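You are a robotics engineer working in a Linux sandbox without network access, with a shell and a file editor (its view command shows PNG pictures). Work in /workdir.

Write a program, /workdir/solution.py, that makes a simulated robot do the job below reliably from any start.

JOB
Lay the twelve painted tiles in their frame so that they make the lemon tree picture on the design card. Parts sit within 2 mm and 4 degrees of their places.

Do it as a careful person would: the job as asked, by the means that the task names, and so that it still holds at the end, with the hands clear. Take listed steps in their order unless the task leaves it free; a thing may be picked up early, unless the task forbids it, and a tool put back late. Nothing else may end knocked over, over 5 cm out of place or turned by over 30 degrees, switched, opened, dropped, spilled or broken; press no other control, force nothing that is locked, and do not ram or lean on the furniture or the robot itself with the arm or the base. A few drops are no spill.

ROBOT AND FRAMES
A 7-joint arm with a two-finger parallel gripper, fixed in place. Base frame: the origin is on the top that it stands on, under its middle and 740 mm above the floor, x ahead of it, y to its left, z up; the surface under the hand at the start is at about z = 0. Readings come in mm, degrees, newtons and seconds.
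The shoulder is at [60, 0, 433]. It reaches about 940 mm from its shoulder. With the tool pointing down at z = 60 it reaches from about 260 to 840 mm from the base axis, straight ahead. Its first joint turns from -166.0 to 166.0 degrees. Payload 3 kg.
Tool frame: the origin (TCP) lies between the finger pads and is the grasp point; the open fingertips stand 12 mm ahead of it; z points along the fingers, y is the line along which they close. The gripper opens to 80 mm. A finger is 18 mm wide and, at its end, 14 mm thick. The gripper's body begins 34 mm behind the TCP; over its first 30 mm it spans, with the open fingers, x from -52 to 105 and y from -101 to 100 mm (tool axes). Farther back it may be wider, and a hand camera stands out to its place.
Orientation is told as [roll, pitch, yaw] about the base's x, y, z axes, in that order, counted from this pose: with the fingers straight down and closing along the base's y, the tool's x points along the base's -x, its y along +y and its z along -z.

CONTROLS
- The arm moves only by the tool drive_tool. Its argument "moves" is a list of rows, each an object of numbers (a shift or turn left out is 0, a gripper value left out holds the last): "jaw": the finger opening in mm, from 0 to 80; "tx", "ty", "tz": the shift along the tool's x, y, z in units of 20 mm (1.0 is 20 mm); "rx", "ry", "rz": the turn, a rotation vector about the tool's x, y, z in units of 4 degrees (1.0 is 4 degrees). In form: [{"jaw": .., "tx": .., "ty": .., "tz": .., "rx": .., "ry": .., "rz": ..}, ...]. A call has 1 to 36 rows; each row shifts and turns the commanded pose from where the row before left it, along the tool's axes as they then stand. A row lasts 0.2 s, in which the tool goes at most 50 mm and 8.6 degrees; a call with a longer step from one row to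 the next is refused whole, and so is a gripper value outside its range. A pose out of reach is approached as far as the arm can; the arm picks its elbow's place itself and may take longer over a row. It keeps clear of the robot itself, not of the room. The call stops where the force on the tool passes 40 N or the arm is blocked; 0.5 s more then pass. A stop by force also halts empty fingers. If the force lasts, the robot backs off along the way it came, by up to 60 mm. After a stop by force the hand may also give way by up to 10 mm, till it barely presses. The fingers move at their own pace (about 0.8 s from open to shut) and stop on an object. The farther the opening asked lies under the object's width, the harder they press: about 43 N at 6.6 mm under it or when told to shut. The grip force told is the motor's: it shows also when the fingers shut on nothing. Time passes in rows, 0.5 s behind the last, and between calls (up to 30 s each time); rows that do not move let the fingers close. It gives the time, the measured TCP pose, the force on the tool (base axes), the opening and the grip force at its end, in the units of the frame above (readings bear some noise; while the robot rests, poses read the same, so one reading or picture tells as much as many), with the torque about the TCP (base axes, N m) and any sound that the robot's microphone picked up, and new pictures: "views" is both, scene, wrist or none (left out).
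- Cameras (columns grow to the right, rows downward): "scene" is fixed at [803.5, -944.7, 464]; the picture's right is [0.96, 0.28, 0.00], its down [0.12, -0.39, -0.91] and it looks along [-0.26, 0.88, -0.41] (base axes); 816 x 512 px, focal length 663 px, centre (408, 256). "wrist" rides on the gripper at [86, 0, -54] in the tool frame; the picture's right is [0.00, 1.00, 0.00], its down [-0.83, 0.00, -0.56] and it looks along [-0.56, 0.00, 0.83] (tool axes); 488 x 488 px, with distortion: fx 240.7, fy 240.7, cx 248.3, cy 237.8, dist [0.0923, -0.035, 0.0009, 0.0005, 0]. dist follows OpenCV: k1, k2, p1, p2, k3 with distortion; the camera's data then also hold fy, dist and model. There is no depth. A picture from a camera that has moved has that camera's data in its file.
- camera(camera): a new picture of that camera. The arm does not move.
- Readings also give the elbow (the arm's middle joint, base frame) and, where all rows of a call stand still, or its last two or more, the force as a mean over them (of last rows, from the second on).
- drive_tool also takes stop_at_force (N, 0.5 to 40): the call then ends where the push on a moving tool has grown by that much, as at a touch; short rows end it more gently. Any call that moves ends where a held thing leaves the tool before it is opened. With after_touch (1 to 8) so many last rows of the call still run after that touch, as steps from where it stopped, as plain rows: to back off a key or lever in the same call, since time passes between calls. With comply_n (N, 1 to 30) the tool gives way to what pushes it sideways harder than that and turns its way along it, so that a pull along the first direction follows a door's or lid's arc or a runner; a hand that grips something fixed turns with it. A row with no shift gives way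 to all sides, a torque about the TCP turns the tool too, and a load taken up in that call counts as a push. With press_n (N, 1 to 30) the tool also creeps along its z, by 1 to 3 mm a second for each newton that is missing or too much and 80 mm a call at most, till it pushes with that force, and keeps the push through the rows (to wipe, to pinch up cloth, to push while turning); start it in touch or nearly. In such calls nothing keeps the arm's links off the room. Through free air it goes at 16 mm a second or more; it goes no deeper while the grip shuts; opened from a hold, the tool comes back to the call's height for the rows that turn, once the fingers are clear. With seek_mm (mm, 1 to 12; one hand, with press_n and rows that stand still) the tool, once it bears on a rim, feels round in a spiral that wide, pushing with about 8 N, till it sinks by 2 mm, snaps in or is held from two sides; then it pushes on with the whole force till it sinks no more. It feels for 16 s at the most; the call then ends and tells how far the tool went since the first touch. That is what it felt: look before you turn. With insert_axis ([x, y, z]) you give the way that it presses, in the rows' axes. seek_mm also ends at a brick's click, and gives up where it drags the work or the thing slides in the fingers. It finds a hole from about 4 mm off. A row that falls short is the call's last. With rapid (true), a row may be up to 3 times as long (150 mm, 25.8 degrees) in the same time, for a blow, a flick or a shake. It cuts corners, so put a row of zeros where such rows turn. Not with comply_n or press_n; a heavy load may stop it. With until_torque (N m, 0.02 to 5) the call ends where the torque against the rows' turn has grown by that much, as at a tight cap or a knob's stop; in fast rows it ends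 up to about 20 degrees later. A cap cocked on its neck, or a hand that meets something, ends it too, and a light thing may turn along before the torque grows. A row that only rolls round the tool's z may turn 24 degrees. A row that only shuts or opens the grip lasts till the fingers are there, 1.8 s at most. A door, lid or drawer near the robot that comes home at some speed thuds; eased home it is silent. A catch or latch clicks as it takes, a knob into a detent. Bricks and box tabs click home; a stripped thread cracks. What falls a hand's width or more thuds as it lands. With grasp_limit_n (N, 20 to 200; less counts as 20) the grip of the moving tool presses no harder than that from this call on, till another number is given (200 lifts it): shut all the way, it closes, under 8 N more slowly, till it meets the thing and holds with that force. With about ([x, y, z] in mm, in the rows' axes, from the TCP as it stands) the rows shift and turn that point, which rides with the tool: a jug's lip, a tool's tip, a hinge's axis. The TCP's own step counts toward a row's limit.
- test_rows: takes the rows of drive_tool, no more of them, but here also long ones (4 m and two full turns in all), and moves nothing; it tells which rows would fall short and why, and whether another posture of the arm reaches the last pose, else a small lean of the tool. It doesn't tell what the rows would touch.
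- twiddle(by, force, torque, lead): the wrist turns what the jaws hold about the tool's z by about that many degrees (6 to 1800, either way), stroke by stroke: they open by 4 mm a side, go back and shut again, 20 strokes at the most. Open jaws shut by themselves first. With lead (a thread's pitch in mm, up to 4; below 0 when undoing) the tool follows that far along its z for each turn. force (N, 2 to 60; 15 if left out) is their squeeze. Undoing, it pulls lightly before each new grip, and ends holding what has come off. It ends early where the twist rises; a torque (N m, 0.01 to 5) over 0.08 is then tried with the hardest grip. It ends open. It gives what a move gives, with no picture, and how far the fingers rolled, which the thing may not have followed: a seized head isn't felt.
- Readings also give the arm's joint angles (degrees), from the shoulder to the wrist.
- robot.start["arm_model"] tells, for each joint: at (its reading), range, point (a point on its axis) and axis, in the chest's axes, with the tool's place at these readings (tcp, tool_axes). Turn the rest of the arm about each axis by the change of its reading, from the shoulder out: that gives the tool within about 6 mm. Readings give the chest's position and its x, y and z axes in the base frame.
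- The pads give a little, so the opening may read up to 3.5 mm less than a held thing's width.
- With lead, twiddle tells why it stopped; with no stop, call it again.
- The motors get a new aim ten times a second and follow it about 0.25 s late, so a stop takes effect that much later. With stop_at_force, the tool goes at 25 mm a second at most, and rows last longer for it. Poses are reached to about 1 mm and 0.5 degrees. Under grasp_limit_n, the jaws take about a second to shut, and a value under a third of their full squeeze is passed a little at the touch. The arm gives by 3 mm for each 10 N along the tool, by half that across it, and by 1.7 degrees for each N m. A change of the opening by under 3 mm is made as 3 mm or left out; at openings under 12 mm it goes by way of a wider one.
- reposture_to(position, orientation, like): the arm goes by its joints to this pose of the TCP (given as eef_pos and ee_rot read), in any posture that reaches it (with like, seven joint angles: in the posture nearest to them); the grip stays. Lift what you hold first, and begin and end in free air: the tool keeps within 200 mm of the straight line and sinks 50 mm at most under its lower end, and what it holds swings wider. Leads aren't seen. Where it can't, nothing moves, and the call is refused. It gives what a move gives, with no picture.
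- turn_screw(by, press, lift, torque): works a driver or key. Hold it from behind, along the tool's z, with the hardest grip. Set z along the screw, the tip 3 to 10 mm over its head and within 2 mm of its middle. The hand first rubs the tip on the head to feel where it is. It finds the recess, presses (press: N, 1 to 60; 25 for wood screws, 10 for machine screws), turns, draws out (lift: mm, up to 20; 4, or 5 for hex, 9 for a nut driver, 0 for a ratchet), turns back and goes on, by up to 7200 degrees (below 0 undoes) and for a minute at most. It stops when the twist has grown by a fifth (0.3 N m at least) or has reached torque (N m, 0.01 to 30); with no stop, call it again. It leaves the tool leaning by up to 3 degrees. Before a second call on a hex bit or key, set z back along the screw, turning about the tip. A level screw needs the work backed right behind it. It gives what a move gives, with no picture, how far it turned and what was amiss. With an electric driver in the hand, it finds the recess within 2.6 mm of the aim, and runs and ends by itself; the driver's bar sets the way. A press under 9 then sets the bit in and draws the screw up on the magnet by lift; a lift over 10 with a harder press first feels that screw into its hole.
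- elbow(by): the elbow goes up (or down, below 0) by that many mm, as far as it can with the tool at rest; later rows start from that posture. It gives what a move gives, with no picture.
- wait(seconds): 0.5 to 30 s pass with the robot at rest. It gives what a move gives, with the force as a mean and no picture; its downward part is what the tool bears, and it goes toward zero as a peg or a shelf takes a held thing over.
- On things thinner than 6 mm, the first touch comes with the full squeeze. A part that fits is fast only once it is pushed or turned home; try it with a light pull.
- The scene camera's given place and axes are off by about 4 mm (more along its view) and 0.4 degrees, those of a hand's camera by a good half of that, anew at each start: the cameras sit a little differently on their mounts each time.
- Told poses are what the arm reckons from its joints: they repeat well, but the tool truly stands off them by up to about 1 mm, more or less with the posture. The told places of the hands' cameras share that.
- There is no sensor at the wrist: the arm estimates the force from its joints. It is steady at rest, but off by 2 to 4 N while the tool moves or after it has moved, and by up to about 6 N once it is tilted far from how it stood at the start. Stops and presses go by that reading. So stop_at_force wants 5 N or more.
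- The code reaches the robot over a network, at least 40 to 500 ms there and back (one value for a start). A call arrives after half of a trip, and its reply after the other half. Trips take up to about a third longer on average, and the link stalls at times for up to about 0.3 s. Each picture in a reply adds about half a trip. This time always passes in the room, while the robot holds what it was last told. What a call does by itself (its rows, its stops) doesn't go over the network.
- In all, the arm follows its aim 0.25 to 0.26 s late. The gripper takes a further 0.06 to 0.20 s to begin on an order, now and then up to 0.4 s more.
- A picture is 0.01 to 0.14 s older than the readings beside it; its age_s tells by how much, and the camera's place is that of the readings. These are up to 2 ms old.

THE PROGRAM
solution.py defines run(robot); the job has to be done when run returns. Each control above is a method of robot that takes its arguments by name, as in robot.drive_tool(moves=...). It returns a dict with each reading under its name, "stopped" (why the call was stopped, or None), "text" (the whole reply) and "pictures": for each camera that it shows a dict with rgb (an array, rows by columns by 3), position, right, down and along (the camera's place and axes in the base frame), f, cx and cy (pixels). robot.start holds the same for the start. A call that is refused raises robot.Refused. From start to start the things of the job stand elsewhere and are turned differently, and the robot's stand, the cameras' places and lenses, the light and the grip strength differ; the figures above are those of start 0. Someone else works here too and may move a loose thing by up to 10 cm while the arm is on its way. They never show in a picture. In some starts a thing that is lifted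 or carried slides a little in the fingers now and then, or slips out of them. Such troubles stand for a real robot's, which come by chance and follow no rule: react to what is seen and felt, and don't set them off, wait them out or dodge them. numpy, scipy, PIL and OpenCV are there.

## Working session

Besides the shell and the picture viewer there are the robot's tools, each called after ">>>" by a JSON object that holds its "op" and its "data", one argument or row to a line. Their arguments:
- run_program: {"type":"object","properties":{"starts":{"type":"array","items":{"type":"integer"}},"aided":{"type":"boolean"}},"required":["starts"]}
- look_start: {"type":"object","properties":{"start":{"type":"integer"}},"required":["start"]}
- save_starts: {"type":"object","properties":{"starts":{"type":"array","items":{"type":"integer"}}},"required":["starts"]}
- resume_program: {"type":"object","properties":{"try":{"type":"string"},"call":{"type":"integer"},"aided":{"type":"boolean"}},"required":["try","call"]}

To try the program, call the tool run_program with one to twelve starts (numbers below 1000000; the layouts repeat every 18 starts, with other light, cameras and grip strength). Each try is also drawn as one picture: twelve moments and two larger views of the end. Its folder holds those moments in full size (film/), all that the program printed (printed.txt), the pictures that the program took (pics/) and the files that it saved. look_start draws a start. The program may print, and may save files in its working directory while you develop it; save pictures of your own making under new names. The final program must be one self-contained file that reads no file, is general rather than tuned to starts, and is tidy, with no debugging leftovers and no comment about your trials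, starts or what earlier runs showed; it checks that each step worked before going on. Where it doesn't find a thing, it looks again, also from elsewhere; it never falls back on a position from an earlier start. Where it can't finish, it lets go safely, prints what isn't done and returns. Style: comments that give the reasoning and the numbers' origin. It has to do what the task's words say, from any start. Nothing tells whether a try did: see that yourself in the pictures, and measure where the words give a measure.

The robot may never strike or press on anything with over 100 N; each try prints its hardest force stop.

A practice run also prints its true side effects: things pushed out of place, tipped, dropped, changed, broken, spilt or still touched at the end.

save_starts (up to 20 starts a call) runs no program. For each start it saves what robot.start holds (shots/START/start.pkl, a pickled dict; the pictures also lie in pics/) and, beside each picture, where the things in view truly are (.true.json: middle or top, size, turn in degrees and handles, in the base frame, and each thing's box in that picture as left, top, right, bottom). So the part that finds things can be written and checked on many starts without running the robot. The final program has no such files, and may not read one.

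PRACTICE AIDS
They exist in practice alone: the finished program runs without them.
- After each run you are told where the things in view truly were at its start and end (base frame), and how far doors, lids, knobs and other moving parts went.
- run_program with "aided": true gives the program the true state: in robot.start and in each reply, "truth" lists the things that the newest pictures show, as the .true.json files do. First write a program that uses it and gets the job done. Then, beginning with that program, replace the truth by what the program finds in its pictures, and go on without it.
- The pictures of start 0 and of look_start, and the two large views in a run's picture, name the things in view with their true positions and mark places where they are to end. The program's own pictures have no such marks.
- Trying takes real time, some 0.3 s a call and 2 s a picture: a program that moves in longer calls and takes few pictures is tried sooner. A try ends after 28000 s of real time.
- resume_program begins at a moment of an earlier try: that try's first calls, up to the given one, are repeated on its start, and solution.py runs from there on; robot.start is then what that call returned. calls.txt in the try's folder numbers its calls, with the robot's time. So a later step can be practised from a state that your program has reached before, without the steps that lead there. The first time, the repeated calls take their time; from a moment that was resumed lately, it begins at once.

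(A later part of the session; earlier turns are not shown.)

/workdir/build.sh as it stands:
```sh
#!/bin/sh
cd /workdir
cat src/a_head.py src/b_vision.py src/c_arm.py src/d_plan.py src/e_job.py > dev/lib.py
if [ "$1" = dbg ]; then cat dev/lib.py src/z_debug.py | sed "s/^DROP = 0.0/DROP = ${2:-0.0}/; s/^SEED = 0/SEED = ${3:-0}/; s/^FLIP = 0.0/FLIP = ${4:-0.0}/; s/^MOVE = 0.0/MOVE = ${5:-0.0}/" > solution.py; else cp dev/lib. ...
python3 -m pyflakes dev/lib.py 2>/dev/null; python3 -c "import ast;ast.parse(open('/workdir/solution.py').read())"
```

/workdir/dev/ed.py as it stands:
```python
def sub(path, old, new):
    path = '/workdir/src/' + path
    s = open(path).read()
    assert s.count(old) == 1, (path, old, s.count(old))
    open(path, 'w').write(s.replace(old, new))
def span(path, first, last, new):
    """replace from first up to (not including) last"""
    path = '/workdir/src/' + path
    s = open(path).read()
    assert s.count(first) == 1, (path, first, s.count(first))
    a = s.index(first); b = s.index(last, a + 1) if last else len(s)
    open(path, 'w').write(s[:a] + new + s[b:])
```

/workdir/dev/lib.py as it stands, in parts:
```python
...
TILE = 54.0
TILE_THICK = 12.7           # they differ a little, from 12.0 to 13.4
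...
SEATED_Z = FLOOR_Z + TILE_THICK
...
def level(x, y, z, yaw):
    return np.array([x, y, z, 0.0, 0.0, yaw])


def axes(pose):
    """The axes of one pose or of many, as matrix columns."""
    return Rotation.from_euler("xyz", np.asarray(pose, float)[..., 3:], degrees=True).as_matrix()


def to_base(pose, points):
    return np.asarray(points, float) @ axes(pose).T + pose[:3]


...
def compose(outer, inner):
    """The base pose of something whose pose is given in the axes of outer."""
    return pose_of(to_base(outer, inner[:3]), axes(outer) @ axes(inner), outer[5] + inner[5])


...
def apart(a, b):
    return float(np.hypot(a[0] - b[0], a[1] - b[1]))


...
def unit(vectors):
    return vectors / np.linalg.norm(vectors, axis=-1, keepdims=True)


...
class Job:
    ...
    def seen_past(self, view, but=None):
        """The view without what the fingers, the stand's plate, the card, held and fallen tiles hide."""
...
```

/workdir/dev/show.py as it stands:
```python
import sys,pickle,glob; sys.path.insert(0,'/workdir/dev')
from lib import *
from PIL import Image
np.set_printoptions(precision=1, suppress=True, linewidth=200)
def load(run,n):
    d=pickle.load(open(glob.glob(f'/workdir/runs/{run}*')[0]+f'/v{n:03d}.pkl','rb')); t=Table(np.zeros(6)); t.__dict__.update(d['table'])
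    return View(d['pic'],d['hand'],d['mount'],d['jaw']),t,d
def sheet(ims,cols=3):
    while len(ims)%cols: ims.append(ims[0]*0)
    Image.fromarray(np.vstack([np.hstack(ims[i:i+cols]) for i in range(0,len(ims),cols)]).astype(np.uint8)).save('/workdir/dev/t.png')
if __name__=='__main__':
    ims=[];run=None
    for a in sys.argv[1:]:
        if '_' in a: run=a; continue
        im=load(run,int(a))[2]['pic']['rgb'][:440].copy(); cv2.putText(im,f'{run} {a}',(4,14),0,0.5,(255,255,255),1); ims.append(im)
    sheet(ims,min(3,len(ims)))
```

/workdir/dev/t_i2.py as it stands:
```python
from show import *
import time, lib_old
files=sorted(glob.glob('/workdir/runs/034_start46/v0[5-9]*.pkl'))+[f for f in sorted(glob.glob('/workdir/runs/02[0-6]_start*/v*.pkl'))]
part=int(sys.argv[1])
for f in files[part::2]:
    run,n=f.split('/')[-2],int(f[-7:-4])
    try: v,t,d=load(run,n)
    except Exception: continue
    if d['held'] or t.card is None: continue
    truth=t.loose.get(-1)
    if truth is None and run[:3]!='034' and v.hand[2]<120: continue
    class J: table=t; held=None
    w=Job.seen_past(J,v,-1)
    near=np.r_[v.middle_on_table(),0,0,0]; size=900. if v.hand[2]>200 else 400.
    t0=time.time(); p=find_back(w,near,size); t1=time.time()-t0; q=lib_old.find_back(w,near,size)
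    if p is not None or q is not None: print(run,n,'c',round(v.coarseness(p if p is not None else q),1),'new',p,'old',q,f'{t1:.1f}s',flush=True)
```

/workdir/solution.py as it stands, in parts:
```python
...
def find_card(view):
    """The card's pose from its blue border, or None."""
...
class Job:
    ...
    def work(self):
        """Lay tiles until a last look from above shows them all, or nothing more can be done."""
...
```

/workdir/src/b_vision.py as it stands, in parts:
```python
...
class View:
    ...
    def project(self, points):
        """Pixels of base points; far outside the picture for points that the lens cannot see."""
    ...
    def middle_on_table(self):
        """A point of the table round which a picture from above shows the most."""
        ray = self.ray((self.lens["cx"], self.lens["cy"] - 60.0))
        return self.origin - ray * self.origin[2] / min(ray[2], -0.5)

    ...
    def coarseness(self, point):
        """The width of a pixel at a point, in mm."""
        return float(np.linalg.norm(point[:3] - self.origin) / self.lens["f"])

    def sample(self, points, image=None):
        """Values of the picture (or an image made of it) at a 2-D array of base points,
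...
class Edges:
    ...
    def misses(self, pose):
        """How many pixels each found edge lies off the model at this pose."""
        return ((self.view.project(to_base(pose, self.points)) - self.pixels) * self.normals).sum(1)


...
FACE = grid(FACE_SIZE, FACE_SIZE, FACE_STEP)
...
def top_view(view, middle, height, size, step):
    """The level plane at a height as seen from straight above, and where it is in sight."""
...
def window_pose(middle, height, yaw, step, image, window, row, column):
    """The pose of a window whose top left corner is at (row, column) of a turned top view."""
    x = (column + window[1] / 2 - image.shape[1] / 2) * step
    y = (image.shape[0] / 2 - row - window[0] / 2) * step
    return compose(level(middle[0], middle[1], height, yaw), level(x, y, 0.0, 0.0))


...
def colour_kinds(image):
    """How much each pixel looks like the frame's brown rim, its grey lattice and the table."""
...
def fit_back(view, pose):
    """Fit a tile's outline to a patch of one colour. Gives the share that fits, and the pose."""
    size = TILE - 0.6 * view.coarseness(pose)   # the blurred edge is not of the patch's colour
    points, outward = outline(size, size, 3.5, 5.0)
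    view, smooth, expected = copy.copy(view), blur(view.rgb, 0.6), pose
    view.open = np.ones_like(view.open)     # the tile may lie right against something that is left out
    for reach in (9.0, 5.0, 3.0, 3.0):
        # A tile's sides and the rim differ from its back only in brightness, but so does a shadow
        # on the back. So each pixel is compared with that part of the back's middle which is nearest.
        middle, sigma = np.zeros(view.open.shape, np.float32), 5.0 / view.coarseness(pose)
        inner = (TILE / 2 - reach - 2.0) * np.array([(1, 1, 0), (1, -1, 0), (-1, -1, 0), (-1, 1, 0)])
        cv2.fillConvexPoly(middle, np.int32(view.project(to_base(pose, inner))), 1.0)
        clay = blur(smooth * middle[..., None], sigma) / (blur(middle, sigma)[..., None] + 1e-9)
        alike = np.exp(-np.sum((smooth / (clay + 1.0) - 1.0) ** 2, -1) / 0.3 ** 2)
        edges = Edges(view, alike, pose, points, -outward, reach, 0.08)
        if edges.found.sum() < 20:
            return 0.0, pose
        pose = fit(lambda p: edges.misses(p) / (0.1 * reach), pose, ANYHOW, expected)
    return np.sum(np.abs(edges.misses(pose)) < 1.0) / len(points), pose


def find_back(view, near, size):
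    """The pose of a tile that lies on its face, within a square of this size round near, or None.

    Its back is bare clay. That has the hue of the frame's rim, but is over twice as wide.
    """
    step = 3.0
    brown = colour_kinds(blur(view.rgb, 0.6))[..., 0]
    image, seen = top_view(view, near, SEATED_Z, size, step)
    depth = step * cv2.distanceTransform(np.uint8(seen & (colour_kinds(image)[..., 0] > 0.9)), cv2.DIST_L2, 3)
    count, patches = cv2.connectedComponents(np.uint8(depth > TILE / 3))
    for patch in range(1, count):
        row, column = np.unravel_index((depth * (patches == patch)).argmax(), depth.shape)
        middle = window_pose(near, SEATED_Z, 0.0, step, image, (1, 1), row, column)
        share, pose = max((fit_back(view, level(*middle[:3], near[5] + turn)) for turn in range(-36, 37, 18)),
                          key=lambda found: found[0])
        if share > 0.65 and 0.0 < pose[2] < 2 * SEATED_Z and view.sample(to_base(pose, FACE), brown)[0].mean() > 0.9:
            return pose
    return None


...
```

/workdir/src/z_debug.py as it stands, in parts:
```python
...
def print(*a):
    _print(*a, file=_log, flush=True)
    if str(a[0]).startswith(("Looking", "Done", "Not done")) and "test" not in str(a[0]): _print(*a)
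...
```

```bash
cd /workdir && ls runs/035_start46 | head; tail -20 runs/035_start46/log.txt; cat runs/035_start46/printed.txt | tail -5; cd dev; (timeout 550 python3 t_i2.py 0 > i2_0.txt 2>&1 &); timeout 550 python3 t_i2.py 1 > i2_1.txt 2>&1; sleep 5; cat i2_0.txt i2_1.txt | sort -k1,1 -k2,2n | wc -l
```

```text
calls.txt
film
film.png
printed.txt
solution.py
B True 26.7 ([2.7, -0.7, 1.0], [1.0, -0.1, 14.7]) -> [305.8   5.   26.2] [-1.8, -0.7, 9.2]
B True 26.7 ([2.0, -1.4, 1.3], [0.5, -1.0, 8.2]) -> [276.3   5.7  26.2] [5.1, -2.0, 7.0]
C True 26.5 [1.9, -1.2, 1.3] -> [304.8   5.5  26.4] [-3.9, 1.0, 12.1]
C True 26.7 [1.9, -1.1, 1.5] -> [305.5   5.3  26.7] [3.1, 0.5, 0.4]
{'A': [('feel', 6, 47), ('feel', 6, 40), ('wipe', 6, 56), ('feel', 7, 40), ('feel', 7, 42)], 'B': [('wipe', 1, 47), ('wipe', 1, 40), ('feel', 6, 40), ('feel', 6, 41), ('wipe', 5, 46), ('wipe', 4, 40)], 'C': [('feel', 6, 40), ('wipe', 4, 42), ('feel', 6, 40), ('feel', 7, 40), ('wipe', 5, 42), ('wipe', 8, 40), ('feel', 7, 40), ('feel', 7, 40), ('wipe', 5, 42)]}
154tail: cannot open 'runs/035_start46/log.txt' for reading: No such file or directory
```

```bash
cd /workdir/dev; cat i2_0.txt i2_1.txt | sort -k1,1 -k2,2n | sed 's/  */ /g; s/\[ /[/g' | awk '{print}' | grep -E "old None|new None" | cut -c1-140
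```

```text
020_start18 34 c 2.4 new [-135.2 -501.1 27.3 2.2 -0.6 -37.4] old None 0.4s
020_start18 89 c 2.8 new [17. -410.8 17.7 -12.5 1.4 46.9] old None 0.3s
020_start18 99 c 2.3 new [440.6 163.6 32.7 -3.2 -2.8 31.4] old None 0.3s
020_start18 112 c 2.4 new [-164. -529.5 21.7 4.8 -1.7 -39.4] old None 0.5s
020_start18 130 c 2.4 new [439.5 170.5 28. 1.5 -3.3 -57. ] old None 0.3s
034_start46 53 c 1.9 new [679.9 -95.7 4.7 -1.5 -1.7 -46.8] old None 0.6s
034_start46 54 c 1.8 new [679.3 -95.1 5. -0.4 0.8 -46.5] old None 0.6s
034_start46 55 c 1.6 new [679.7 -97.7 7.2 -1.2 -0.6 -46.6] old None 0.6s
034_start46 59 c 1.6 new [679.8 -94. 5.5 0.7 -0.1 -46.7] old None 0.6s
034_start46 61 c 1.9 new [680. -95.8 4.9 -1.8 -1.1 -46.7] old None 0.5s
034_start46 67 c 0.7 new [679. -95.2 10.8 -0.3 -0.1 -46.5] old None 0.6s
034_start46 70 c 0.9 new [678.7 -95.8 10.6 -1. 0.2 -46.5] old None 0.7s
034_start46 71 c 1.7 new [655.2 -126.1 41.8 -16.1 -28.1 37.9] old None 0.4s
034_start46 73 c 0.9 new [679.1 -95.5 10. -0.7 0.5 -46.6] old None 0.7s
034_start46 77 c 1.6 new [679.2 -97.2 7. -1.2 -0.3 -46.6] old None 0.6s
034_start46 78 c 1.5 new [678.9 -95.7 6.8 -1.7 -4.9 -47. ] old None 0.6s
034_start46 79 c 1.5 new [678.5 -94.3 6.1 -2.2 0.9 -46.4] old None 0.6s
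034_start46 80 c 2.1 new [661.1 -51. 39.5 -2.9 -1.3 46.2] old None 0.4s
034_start46 81 c 1.7 new [661. -86.7 26.1 -7.8 -4.9 -47.7] old None 0.6s
034_start46 82 c 3.0 new [-167.1 -582.6 26.1 4.1 -3.5 -16.5] old None 0.7s
034_start46 84 c 1.5 new [680. -96.3 5.5 -2.5 -1.6 -47. ] old None 0.6s
034_start46 86 c 1.9 new [680.3 -96. 4.3 -0.8 -0.6 -46.8] old None 0.6s
034_start46 91 c 0.9 new [678.7 -95.6 10.6 -0.1 -1.1 -46.6] old None 0.7s
034_start46 92 c 1.7 new [682.9 -96.8 3.8 0.8 -0.6 -46.2] old None 0.6s
034_start46 95 c 0.6 new [673.1 -101.2 13.8 16.8 3.5 -43.5] old None 0.8s
034_start46 97 c 1.6 new [680.1 -93.9 5.3 0.1 0.3 -46.8] old None 0.4s
```

```bash
cd /workdir/dev; cat > t_j.py <<'E'
from show import *
items=[('020_start18',34),('020_start18',89),('020_start18',99),('020_start18',130),('034_start46',71),('034_start46',80),('034_start46',82),('034_start46',95),('034_start46',58)]
ims=[]
for run,n in items:
    v,t,d=load(run,n)
    class J: table=t; held=None
    w=Job.seen_past(J,v,-1)
    near=np.r_[v.middle_on_table(),0,0,0]; size=900. if v.hand[2]>200 else 400.
    p=find_back(w,near,size)
    im=d['pic']['rgb'][:440].copy()
    if p is not None:
        cv2.polylines(im,[np.int32(v.project(to_base(p,27*np.array([(1,1,0),(1,-1,0),(-1,-1,0),(-1,1,0)]))))],True,(0,255,0),1)
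        print(run,n,p,fit_back(w,p)[0], np.degrees(np.arccos(unit(v.origin-p[:3])@axes(p)[:,2])))
    cv2.putText(im,f'{run} {n}',(4,14),0,0.5,(255,255,255),1); ims.append(im)
sheet(ims,3)
E
python3 t_j.py
```

```text
020_start18 34 [-135.2 -501.1   27.3    2.2   -0.6  -37.4] 0.6833333333333333 57.907757696685934
020_start18 89 [  17.  -410.8   17.7  -12.5    1.4   46.9] 0.6833333333333333 61.37917644820229
020_start18 99 [440.6 163.6  32.7  -3.2  -2.8  31.4] 0.8333333333333334 56.77549533780269
020_start18 130 [439.5 170.5  28.    1.5  -3.3 -57. ] 0.85 57.42108427702962
034_start46 71 [ 655.2 -126.1   41.8  -16.1  -28.1   37.9] 0.8 30.16062905473898
034_start46 80 [661.1 -51.   39.5  -2.9  -1.3  46.2] 0.9333333333333333 49.94833187447231
034_start46 82 [-167.1 -582.6   26.1    4.1   -3.5  -16.5] 0.6666666666666666 58.92011392304358
034_start46 95 [ 673.1 -101.2   13.8   16.8    3.5  -43.5] 1.0 16.462471815060304
```

View /workdir/dev/t.png

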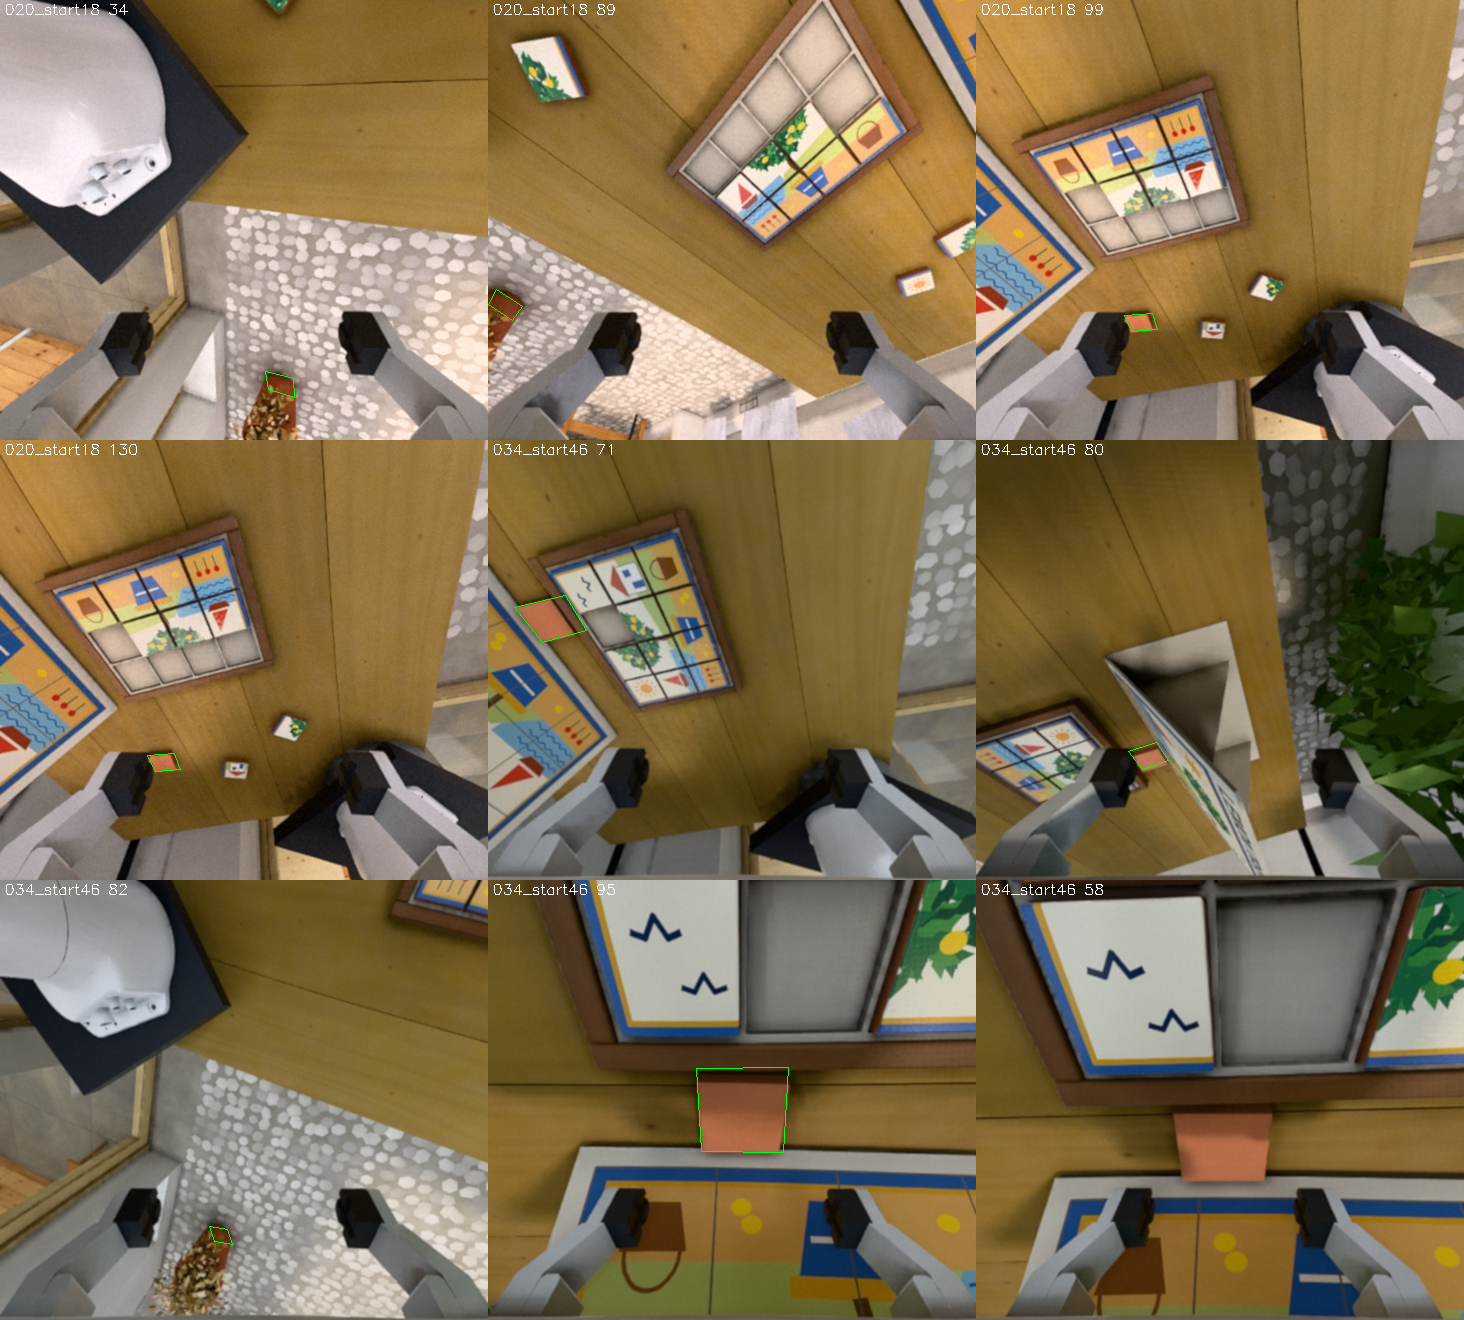

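```bash
cd /workdir/dev; cat > t_k.py <<'E'
from show import *
items=[('034_start46',71),('034_start46',80),('034_start46',81),('034_start46',95),('034_start46',58),('034_start46',68),('034_start46',67),('020_start18',99),('020_start18',130)]
for run,n in items:
    v,t,d=load(run,n)
    class J: table=t; held=None
    view=Job.seen_past(J,v,-1)
    near=np.r_[v.middle_on_table(),0,0,0]; size=900. if v.hand[2]>200 else 400.
    step=3.0
    image, seen = top_view(view, near, SEATED_Z, size, step)
    depth = step * cv2.distanceTransform(np.uint8(seen & (colour_kinds(image)[..., 0] > 0.9)), cv2.DIST_L2, 3)
    count, patches = cv2.connectedComponents(np.uint8(depth > TILE / 3))
    print(run,n,count-1,depth.max())
    for patch in range(1,count):
        row, column = np.unravel_index((depth * (patches == patch)).argmax(), depth.shape)
        middle = window_pose(near, SEATED_Z, 0.0, step, image, (1, 1), row, column)
        if apart(middle,(679,-95))>80 and run[:3]=='034': continue
        ray=(middle[:3]-view.origin)/(middle[2]-view.origin[2])
        for h in (SEATED_Z,TILE_THICK):
          for turn in range(-36,37,18):
            s,p=fit_back(view,level(*(middle[:3]+ray*(h-SEATED_Z)),turn))
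            if s>0.6: print('   ',h,turn,middle[:2],round(s,2),p,round(float(np.log(view.sample(to_base(p,FACE))[0][...,0]+8).std()),3))
E
python3 t_k.py
```

```text
034_start46 71 1 27.512402
    24.7 18 [ 659.  -115.8] 0.68 [ 655.2 -126.1   41.8  -16.1  -28.1   37.9] 0.322
    12.7 18 [ 659.  -115.8] 0.78 [ 663.5 -114.7   28.2  -10.9  -23.1   39. ] 0.295
034_start46 80 2 20.5395
    24.7 36 [667.5 -60.7] 0.72 [661.1 -51.   39.5  -2.9  -1.3  46.2] 0.335
    12.7 18 [667.5 -60.7] 0.93 [667.5 -76.2  22.5 -14.8  -6.8  50.4] 0.297
    12.7 36 [667.5 -60.7] 0.93 [667.  -75.2  23.4 -14.4  -6.9  51. ] 0.3
    24.7 -36 [679.5 -78.7] 0.93 [ 680.8 -106.8    3.5    1.4    0.5  -46.8] 0.04
    24.7 -18 [679.5 -78.7] 0.92 [ 679.8 -104.     5.8    1.7    0.7  -46.5] 0.046
    24.7 18 [679.5 -78.7] 0.98 [ 682.3 -111.5   -0.4   -0.3   -1.2   42.5] 0.032
    24.7 36 [679.5 -78.7] 0.97 [ 682.5 -111.9   -0.7   -0.1   -0.9   42.5] 0.032
    12.7 -36 [679.5 -78.7] 1.0 [ 683.4 -114.6   -2.8    0.7   -0.5  -47.7] 0.03
    12.7 -18 [679.5 -78.7] 0.92 [ 681.2 -108.4    2.3    1.     0.2  -46.8] 0.04
    12.7 18 [679.5 -78.7] 0.97 [ 683.4 -114.6   -2.9   -0.6   -0.6   42.2] 0.03
    12.7 36 [679.5 -78.7] 1.0 [ 683.7 -115.2   -3.3   -0.6   -0.5   42.3] 0.03
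034_start46 81 1 23.4045
    24.7 -36 [657.6 -92.5] 0.67 [661.  -86.7  26.1  -7.8  -4.9 -47.7] 0.258
    24.7 18 [657.6 -92.5] 0.62 [658.5 -90.3  37.1 -37.    3.2  20.2] 0.202
    12.7 18 [657.6 -92.5] 1.0 [683.5 -97.6   4.4   0.2  -0.1  43.7] 0.025
034_start46 95 1 23.4045
    24.7 -36 [ 663.1 -106.8] 0.75 [ 673.1 -101.2   13.8   16.8    3.5  -43.5] 0.418
    24.7 -18 [ 663.1 -106.8] 0.75 [669.1 -99.5  33.9   5.    0.3 -46. ] 0.226
    24.7 36 [ 663.1 -106.8] 0.65 [ 672.6 -101.2   14.7   -6.3  -15.5   39.9] 0.402
034_start46 58 1 24.6474
034_start46 68 1 24.6474
    12.7 -18 [ 662.1 -112.9] 0.65 [ 671.4 -102.3   12.3   -4.4   -3.4  -46.5] 0.395
034_start46 67 1 24.6474
    24.7 -36 [ 661.9 -111.4] 1.0 [679.  -95.2  10.8  -0.3  -0.1 -46.5] 0.156
    24.7 36 [ 661.9 -111.4] 0.72 [ 671.  -102.4   12.    -2.2    3.9   43.8] 0.454
    12.7 -36 [ 661.9 -111.4] 0.8 [ 672.5 -101.6   14.5   15.     5.5  -41.9] 0.451
    12.7 36 [ 661.9 -111.4] 0.72 [ 673.4 -101.    12.9    4.   -16.7   45.7] 0.448
020_start18 99 1 20.055
    24.7 18 [429.2 179.3] 0.77 [440.6 163.6  32.7  -3.2  -2.8  31.4] 0.228
    12.7 18 [429.2 179.3] 0.75 [437.9 186.4  16.6  -1.3  -5.1  29.5] 0.22
020_start18 130 1 20.5395
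    24.7 -36 [432.7 173.1] 0.87 [439.5 170.5  28.    1.5  -3.3 -57. ] 0.214
    24.7 18 [432.7 173.1] 0.83 [439.2 171.8  26.9  -3.1  -2.2  32.2] 0.217
    24.7 36 [432.7 173.1] 0.85 [439.3 170.8  27.6  -3.2  -2.4  32.4] 0.218
    12.7 -36 [432.7 173.1] 0.87 [438.5 176.4  23.7   3.3  -2.7 -58.1] 0.217
    12.7 18 [432.7 173.1] 0.87 [438.3 179.6  21.6  -2.6  -2.6  32.6] 0.212
    12.7 36 [432.7 173.1] 0.87 [438.6 176.   24.   -2.9  -3.   32. ] 0.217
```

```bash
cd /workdir/dev; python3 - <<'E'
from ed import *
f='../src/b_vision.py'
sub(f,'''    """Fit a tile's outline to a patch of one colour. Gives the share that fits, and the pose."""''',
'''    """Fit a tile's outline to a patch of one colour. Gives a score of up to 1, and the pose."""''')
sub(f,'''    return np.sum(np.abs(edges.misses(pose)) < 1.0) / len(points), pose
''','''    # An outline that takes in one of the tile's dark sides fits too, but is less even inside.
    unevenness = np.log(view.sample(to_base(pose, FACE))[0][..., 0] + 8).std()
    return np.sum(np.abs(edges.misses(pose)) < 1.0) / len(points) - unevenness, pose
''')
sub(f,'''        share, pose = max((fit_back(view, level(*middle[:3], near[5] + turn)) for turn in range(-36, 37, 18)),
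                          key=lambda found: found[0])
        if share > 0.65 and 0.0 < pose[2] < 2 * SEATED_Z and view.sample(to_base(pose, FACE), brown)[0].mean() > 0.9:
''','''        # Next to the rim, the patch's middle is up to 20 mm off the tile's.
        guesses = [compose(level(*middle[:3], near[5] + turn), level(*aside, 0.0, 0.0))
                   for turn in range(-36, 37, 18) for aside in ((0, 0), (14, 0), (-14, 0), (0, 14), (0, -14))]
        score, pose = max((fit_back(view, guess) for guess in guesses), key=lambda found: found[0])
        if score > 0.6 and -5.0 < pose[2] < 2 * SEATED_Z and view.sample(to_base(pose, FACE), brown)[0].mean() > 0.9:
''')
E
cd ..; ./build.sh; cd dev;  (timeout 570 python3 t_i2.py 0 > i2_0.txt 2>&1 &); timeout 570 python3 t_i2.py 1 > i2_1.txt 2>&1; sleep 5;  cat i2_0.txt i2_1.txt | wc -l; cat i2_0.txt i2_1.txt | sort -k1,1 -k2,2n | sed 's/  */ /g; s/\[ /[/g' | grep -E "old None|new None" | cut -c1-140
```

```text
162
020_start18 34 c 2.4 new [-138.9 -505.3 25.8 8.1 1.4 -39.2] old None 2.3s
020_start18 71 c 2.4 new [-163.5 -540.9 22.8 -0.9 -17.8 -30.5] old None 2.4s
020_start18 99 c 2.6 new [439.6 213.5 0.1 1.5 6.4 37.5] old None 1.6s
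020_start18 112 c 2.5 new [-183.7 -542.4 11. -1.1 -0.9 22. ] old None 2.5s
020_start19 50 c 0.8 new [530.7 -299.4 11.5 0.5 0.2 -21.4] old None 2.6s
020_start19 56 c 1.3 new [531.5 -301.7 12.9 -0. 0.3 -21.4] old None 1.6s
034_start46 50 c 1.0 new [679.2 -94.4 9.3 -0.7 -1.4 -46.7] old None 2.5s
034_start46 51 c 1.7 new [679. -95.3 10.4 -1.5 -2.7 -47.1] old None 2.2s
034_start46 52 c 2.2 new [682.6 -91.9 7.6 -0.4 0.6 43.1] old None 2.1s
034_start46 53 c 1.9 new [679.9 -95.7 4.5 -2. 1.4 43.2] old None 2.3s
034_start46 54 c 1.8 new [679.4 -95.1 4.9 0.5 0.4 43.5] old None 2.4s
034_start46 55 c 1.6 new [679.7 -97.7 7.1 -1.1 -0.6 -46.6] old None 2.2s
034_start46 58 c 0.6 new [679.2 -95.1 10.8 0.4 0.3 43.6] old None 3.2s
034_start46 59 c 1.6 new [679.8 -94. 5.5 0.7 0. -46.7] old None 2.4s
034_start46 60 c 2.1 new [681.2 -93. 8.5 0.1 0.9 43.7] old None 2.1s
034_start46 61 c 1.9 new [680.1 -95.8 4.7 -1.3 1.7 43.2] old None 2.3s
034_start46 67 c 0.7 new [679. -95.2 10.8 -0.3 -0.1 -46.5] old None 2.8s
034_start46 68 c 0.6 new [679.2 -95.4 11.3 -0.2 0.4 -46.3] old None 3.2s
034_start46 70 c 0.9 new [678.7 -95.8 10.6 0.2 1. 43.5] old None 3.2s
034_start46 71 c 1.9 new [680.6 -93.5 8.1 -0.3 1.1 43.2] old None 2.2s
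034_start46 73 c 0.9 new [679.1 -95.5 10. -0.7 0.5 -46.6] old None 3.1s
034_start46 77 c 1.6 new [679.3 -97.2 6.7 -1.1 -0.5 -46.6] old None 2.4s
034_start46 78 c 1.5 new [678.9 -95.6 6.7 -4.9 1.7 42.9] old None 2.5s
034_start46 79 c 1.5 new [678.5 -94.3 6.2 0.8 2.2 43.7] old None 2.6s
034_start46 80 c 2.4 new [682.5 -111.8 -0.8 -0.5 -0.8 42.2] old None 1.6s
034_start46 81 c 1.8 new [683.4 -97.6 4.4 -0. 0.3 -46.3] old None 2.0s
034_start46 82 c 3.0 new [-167.1 -582.6 26.1 4.1 -3.5 -16.5] old None 2.2s
034_start46 83 c 1.9 new [682.8 -94.6 6.9 0.4 0.7 43.3] old None 2.1s
034_start46 84 c 1.5 new [680. -96.3 5.5 -2.5 -1.7 -47. ] old None 2.5s
034_start46 86 c 1.9 new [680.3 -96. 4.1 -0.8 -0.6 -46.8] old None 2.5s
034_start46 91 c 0.9 new [678.8 -95.6 10.3 -0.1 -1.8 -46.7] old None 2.8s
034_start46 92 c 1.7 new [682.8 -96.8 4.1 -0.4 -0.7 43.7] old None 2.3s
034_start46 95 c 0.7 new [679.2 -95.2 11.1 0.5 0.1 43.7] old None 3.9s
034_start46 96 c 0.6 new [679.2 -95.4 11.2 -0.3 0.5 -46.2] old None 3.6s
034_start46 97 c 1.6 new [680. -93.8 5.4 -0.3 -1.1 -47. ] old None 2.2s
034_start46 98 c 2.0 new [681.7 -92.7 7.8 -0.7 0.8 43.3] old None 2.4s
```

```bash
cd /workdir/dev; python3 - <<'E'
import re,numpy as np
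L=open('i2_0.txt').read().splitlines()+open('i2_1.txt').read().splitlines()
for l in sorted(L):
    m=re.findall(r'\[([^\]]*)\]',l)
    if len(m)==2:
        a,b=[np.array(x.split(),float) for x in m]; d=a-b
        if np.abs(d[:3]).max()>2.5: print(re.sub(' +',' ',l))
E
python3 - <<'E'
from ed import *
f='../src/b_vision.py'
sub(f,'''        if score > 0.6 and -5.0 < pose[2] < 2 * SEATED_Z and view.sample(to_base(pose, FACE), brown)[0].mean() > 0.9:
''','''        # From further off, a tile cannot be told from other things of clay.
        if score > 0.6 and view.coarseness(pose) < 2.2 and 0.0 < pose[2] < 2 * SEATED_Z \\
                and view.sample(to_base(pose, FACE), brown)[0].mean() > 0.9:
''')
E
cd ..; ./build.sh; awk 'length>120' solution.py
```

```text
034_start46 56 c 1.7 new [674.7 -94.6 8. -0. -0.4 -46.5] old [683.9 -97.7 23.9 -1.7 -4.7 -45.4] 2.6s
034_start46 65 c 1.7 new [673.9 -91.5 2.5 0.5 0.6 -46.6] old [682.5 -99.3 23.2 0.4 -5.2 -46.4] 2.3s
034_start46 66 c 0.9 new [677.9 -94.6 8.9 -0.1 -0.1 -46.6] old [678.7 -96.8 17.9 2. -7.6 -47.4] 2.7s
034_start46 72 c 1.6 new [681.2 -98.4 4.4 -0.7 -0.8 -46.9] old [673.6 -93.2 24.4 1.9 5.2 -45.8] 2.4s
034_start46 87 c 2.0 new [681.2 -98.5 2.6 -1.3 -0.6 -46.7] old [672.2 -93.2 27.2 0.8 6.5 -45.8] 2.5s
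034_start46 93 c 2.3 new [672.4 -98.4 4.5 -0.1 -1.1 43.2] old [669.7 -99.1 0.3 1. 0.4 -46.9] 2.5s
034_start46 94 c 0.9 new [676.7 -95. 8.4 0.2 0.1 -46.5] old [681.2 -97.3 22.9 -1.9 -9.5 -45.4] 2.7s
034_start46 99 c 1.5 new [679.1 -96.6 6.5 -1.9 -1.5 -46.7] old [677.1 -95.7 22.6 6.4 9.8 -44.9] 2.7s
```

```bash
cd /workdir; grep -E "^(DROP|SEED|FLIP|MOVE) =" runs/034_start46/solution.py; tail -3 runs/034_start46/calls.txt; tail -3 runs/034_start43/calls.txt; ls runs/034_start46/v*.pkl | tail -1; ls runs/034_start43/v*.pkl | tail -1; tail -8 runs/034_start43/log.txt; tail -5 runs/034_start46/log.txt; head -30 runs/035_start46/solution.py | tail -3; tail -45 runs/035_start46/solution.py | head -20
```

```text
DROP = 0.25
SEED = 1
FLIP = 0.0
MOVE = 0.0
648 1359.6 s test_rows
649 1364.7 s drive_tool
650 1365.8 s drive_tool
390 734.0 s test_rows
391 736.3 s drive_tool
392 737.2 s drive_tool
runs/034_start46/v143.pkl
runs/034_start43/v063.pkl
    [720s] look 62 at [ 367.2 -301.3   81.6    0.    -0.1  -30.8] q [-46  30   1 145  -6   4  -9]
  [720s] locate [1] [ 369.1 -302.5   24.7   -0.6   -0.7 -121.6] ('SEAT', array([ 0.2,  0.2, -0.1, -0.7, -0.7, -0.3]))
  [720s] turn_one [] False 
    [737s] look 63 at [ 264.6 -256.2  298.     0.    -0.2  -45. ] q [-51 -26   0 168   0  38  -6]
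  [737s] find_frame [] True [ 302.5 -298.3   18.2   -0.     0.1 -121.5]
  [737s] search_tiles [] None []
  [737s] turn_one [] False 
Not done: tiles [5] (counted row by row) are not in their places.
    [1366s] look 143 at [888.8 -91.  298.3  -8.4  18.2 148.8] q [ -24   56   29   63  -30   47 -143]
  [1366s] find_frame [] True [ 535.6 -155.7   18.    -0.    -0.   -45.2]
  [1366s] search_tiles [] None [2]
  [1366s] turn_one [] False 
Not done: tiles [3] (counted row by row) are not in their places.
PITCH = 58.0
POCKET = 55.5               # so a tile has 0.75 mm of play to each side
LINING = (238.0, 180.0)     # the grey lattice, out to the wooden rim
    left = [cell + 1 for cell in CELLS if cell not in job.table.laid]
    print(f"Not done: tiles {left} (counted row by row) are not in their places." if left
          else "Done: all twelve tiles lie in the frame as on the card.")


def run(robot):
    import re
    np.set_printoptions(precision=1, suppress=True, linewidth=200)
    arm = Arm.__new__(Arm); arm.robot = robot; arm.pose = np.zeros(6); arm.take(robot.start); arm.aim = arm.pose.copy()
    last = {}
    take = arm.take
    def take2(reply):
        take(reply); last["r"] = reply
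        m = re.search(r"row (\d+).*limit at (\d+)", reply["stopped"] or "")
        if m: last["s"].append((last["what"], int(m.group(1)), int(m.group(2))))
    arm.take = take2
    top = arm.pose.copy(); print(top, np.round(arm.joints))
    touch = raised(top, -HOVER)
    res = collections.defaultdict(list)
    sign = 1
```

```bash
cd /workdir; cat > dev/resume_tail.py <<'E'

def run(robot):
    import glob
    robot.start["pictures"]["scene"] = robot.camera(camera="scene")["pictures"]["scene"]
    best = None
    for f in FILES:
        d = pickle.load(open(f, "rb"))
        if apart(d["hand"], robot.start["eef_pos"]) < 5: best = d
    job = Job(robot)
    job.table.__dict__.update(best["table"]); job.arm.mount = best["mount"]; job.calibrated = True
    job.card_in_scene = find_card(job.scene)
    job.work()
    print("Done" if len(job.table.laid) == 12 else "Not done", job.table.laid)
E
./build.sh dbg; echo 'FILES=["/workdir/runs/034_start46/v143.pkl","/workdir/runs/034_start43/v063.pkl"]' >> solution.py; cat dev/resume_tail.py >> solution.py
```

```text
(no output)
```

>>> {"op": "resume_program", "data": {
  "try": "034_start43",
  "call": 392
}}

```text
start 43: the program ran to its end; ended at 802 s after 26 calls; force stops 1, the hardest at 40 N; side effects: none; picture: runs/036_start43/film.png
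truly, at the start (base frame, mm): tile frame middle [303.0, -298.0, 10.0], turned -121.0 degrees; painted tile middle [542.0, -133.0, 6.0], turned -52.0 degrees; painted tile middle [116.0, -164.0, 6.0], turned -69.0 degrees; painted tile middle [749.0, -318.0, 6.0], turned -97.0 degrees; painted tile middle [224.0, 208.0, 6.0], turned -16.0 degrees; painted tile middle [754.0, -165.0, 6.0], turned 40.0 degrees; painted tile middle [377.0, -535.0, 6.0], turned -20.0 degrees; painted tile middle [340.0, -2.0, 6.0], turned -143.0 degrees; painted tile middle [407.0, 185.0, 6.0], turned -14.0 degrees; painted tile middle [681.0, -438.0, 7.0], turned -126.0 degrees; painted tile middle [273.0, 122.0, 7.0], turned 64.0 degrees; painted tile middle [628.0, -256.0, 7.0], turned 10.0 degrees; painted tile middle [436.0, -30.0, 7.0], turned 147.0 degrees
truly, at the end (base frame, mm): tile frame middle [303.0, -298.0, 10.0], turned -121.0 degrees; painted tile middle [398.0, -254.0, 18.0], turned -121.0 degrees; painted tile middle [368.0, -303.0, 18.0], turned -121.0 degrees; painted tile middle [338.0, -353.0, 18.0], turned -121.0 degrees; painted tile middle [308.0, -403.0, 18.0], turned -121.0 degrees; painted tile middle [349.0, -224.0, 18.0], turned -122.0 degrees; painted tile middle [319.0, -274.0, 18.0], turned -121.0 degrees; painted tile middle [288.0, -323.0, 18.0], turned -121.0 degrees; painted tile middle [259.0, -373.0, 18.0], turned -121.0 degrees; painted tile middle [299.0, -194.0, 19.0], turned -122.0 degrees; painted tile middle [269.0, -243.0, 19.0], turned -121.0 degrees; painted tile middle [239.0, -292.0, 19.0], turned -121.0 degrees; painted tile middle [208.0, -342.0, 19.0], turned -121.0 degrees
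Done {0, 1, 2, 3, 4, 5, 6, 7, 8, 9, 10, 11}
```

>>> {"op": "resume_program", "data": {
  "try": "034_start46",
  "call": 650
}}

```text
start 46: the program ran to its end; ended at 1584 s after 98 calls; force stops 3, the hardest at 60 N; side effects: none; picture: runs/037_start46/film.png
truly, at the start (base frame, mm): tile frame middle [537.0, -155.0, 10.0], turned -45.0 degrees; painted tile middle [829.0, -225.0, 6.0], turned 42.0 degrees; painted tile middle [265.0, 6.0, 6.0], turned -21.0 degrees; painted tile middle [733.0, -468.0, 6.0], turned 51.0 degrees; painted tile middle [374.0, -243.0, 6.0], turned 128.0 degrees; painted tile middle [722.0, -248.0, 6.0], turned -162.0 degrees; painted tile middle [433.0, -365.0, 6.0], turned 155.0 degrees; painted tile middle [316.0, -80.0, 6.0], turned -153.0 degrees; painted tile middle [320.0, 124.0, 6.0], turned 49.0 degrees; painted tile middle [666.0, -405.0, 7.0], turned 147.0 degrees; painted tile middle [474.0, 69.0, 7.0], turned 18.0 degrees; painted tile middle [763.0, -341.0, 7.0], turned -100.0 degrees; painted tile middle [398.0, -13.0, 7.0], turned -59.0 degrees; design card middle [723.0, 38.0, 133.0], turned -47.0 degrees
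truly, at the end (base frame, mm): tile frame middle [537.0, -155.0, 10.0], turned -45.0 degrees; painted tile middle [517.0, -53.0, 18.0], turned -45.0 degrees; painted tile middle [558.0, -93.0, 18.0], turned -45.0 degrees; painted tile middle [599.0, -135.0, 18.0], turned -46.0 degrees; painted tile middle [640.0, -176.0, 18.0], turned -45.0 degrees; painted tile middle [475.0, -94.0, 18.0], turned -45.0 degrees; painted tile middle [517.0, -135.0, 18.0], turned -45.0 degrees; painted tile middle [558.0, -176.0, 18.0], turned -45.0 degrees; painted tile middle [599.0, -217.0, 18.0], turned -45.0 degrees; painted tile middle [435.0, -135.0, 19.0], turned -45.0 degrees; painted tile middle [477.0, -176.0, 19.0], turned -45.0 degrees; painted tile middle [517.0, -217.0, 19.0], turned -45.0 degrees; painted tile middle [558.0, -258.0, 19.0], turned -45.0 degrees; design card middle [724.0, 39.0, 133.0], turned -47.0 degrees
Done {0, 1, 2, 3, 4, 5, 6, 7, 8, 9, 10, 11}
```

```bash
cd /workdir; rm -rf src_bak6; cp -r src src_bak6; ./build.sh; awk 'length>120' solution.py; grep -nE "open\(|pickle|import |truth|debug|start [0-9]|trial|run [0-9]" solution.py; md5sum solution.py; wc -l solution.py
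```

```text
12:import collections
13:import contextlib
14:import copy
15:import itertools
17:import cv2
18:import numpy as np
19:from scipy.spatial.transform import Rotation
fd589572e971732b912e293fef8951ac  solution.py
1825 solution.py
```

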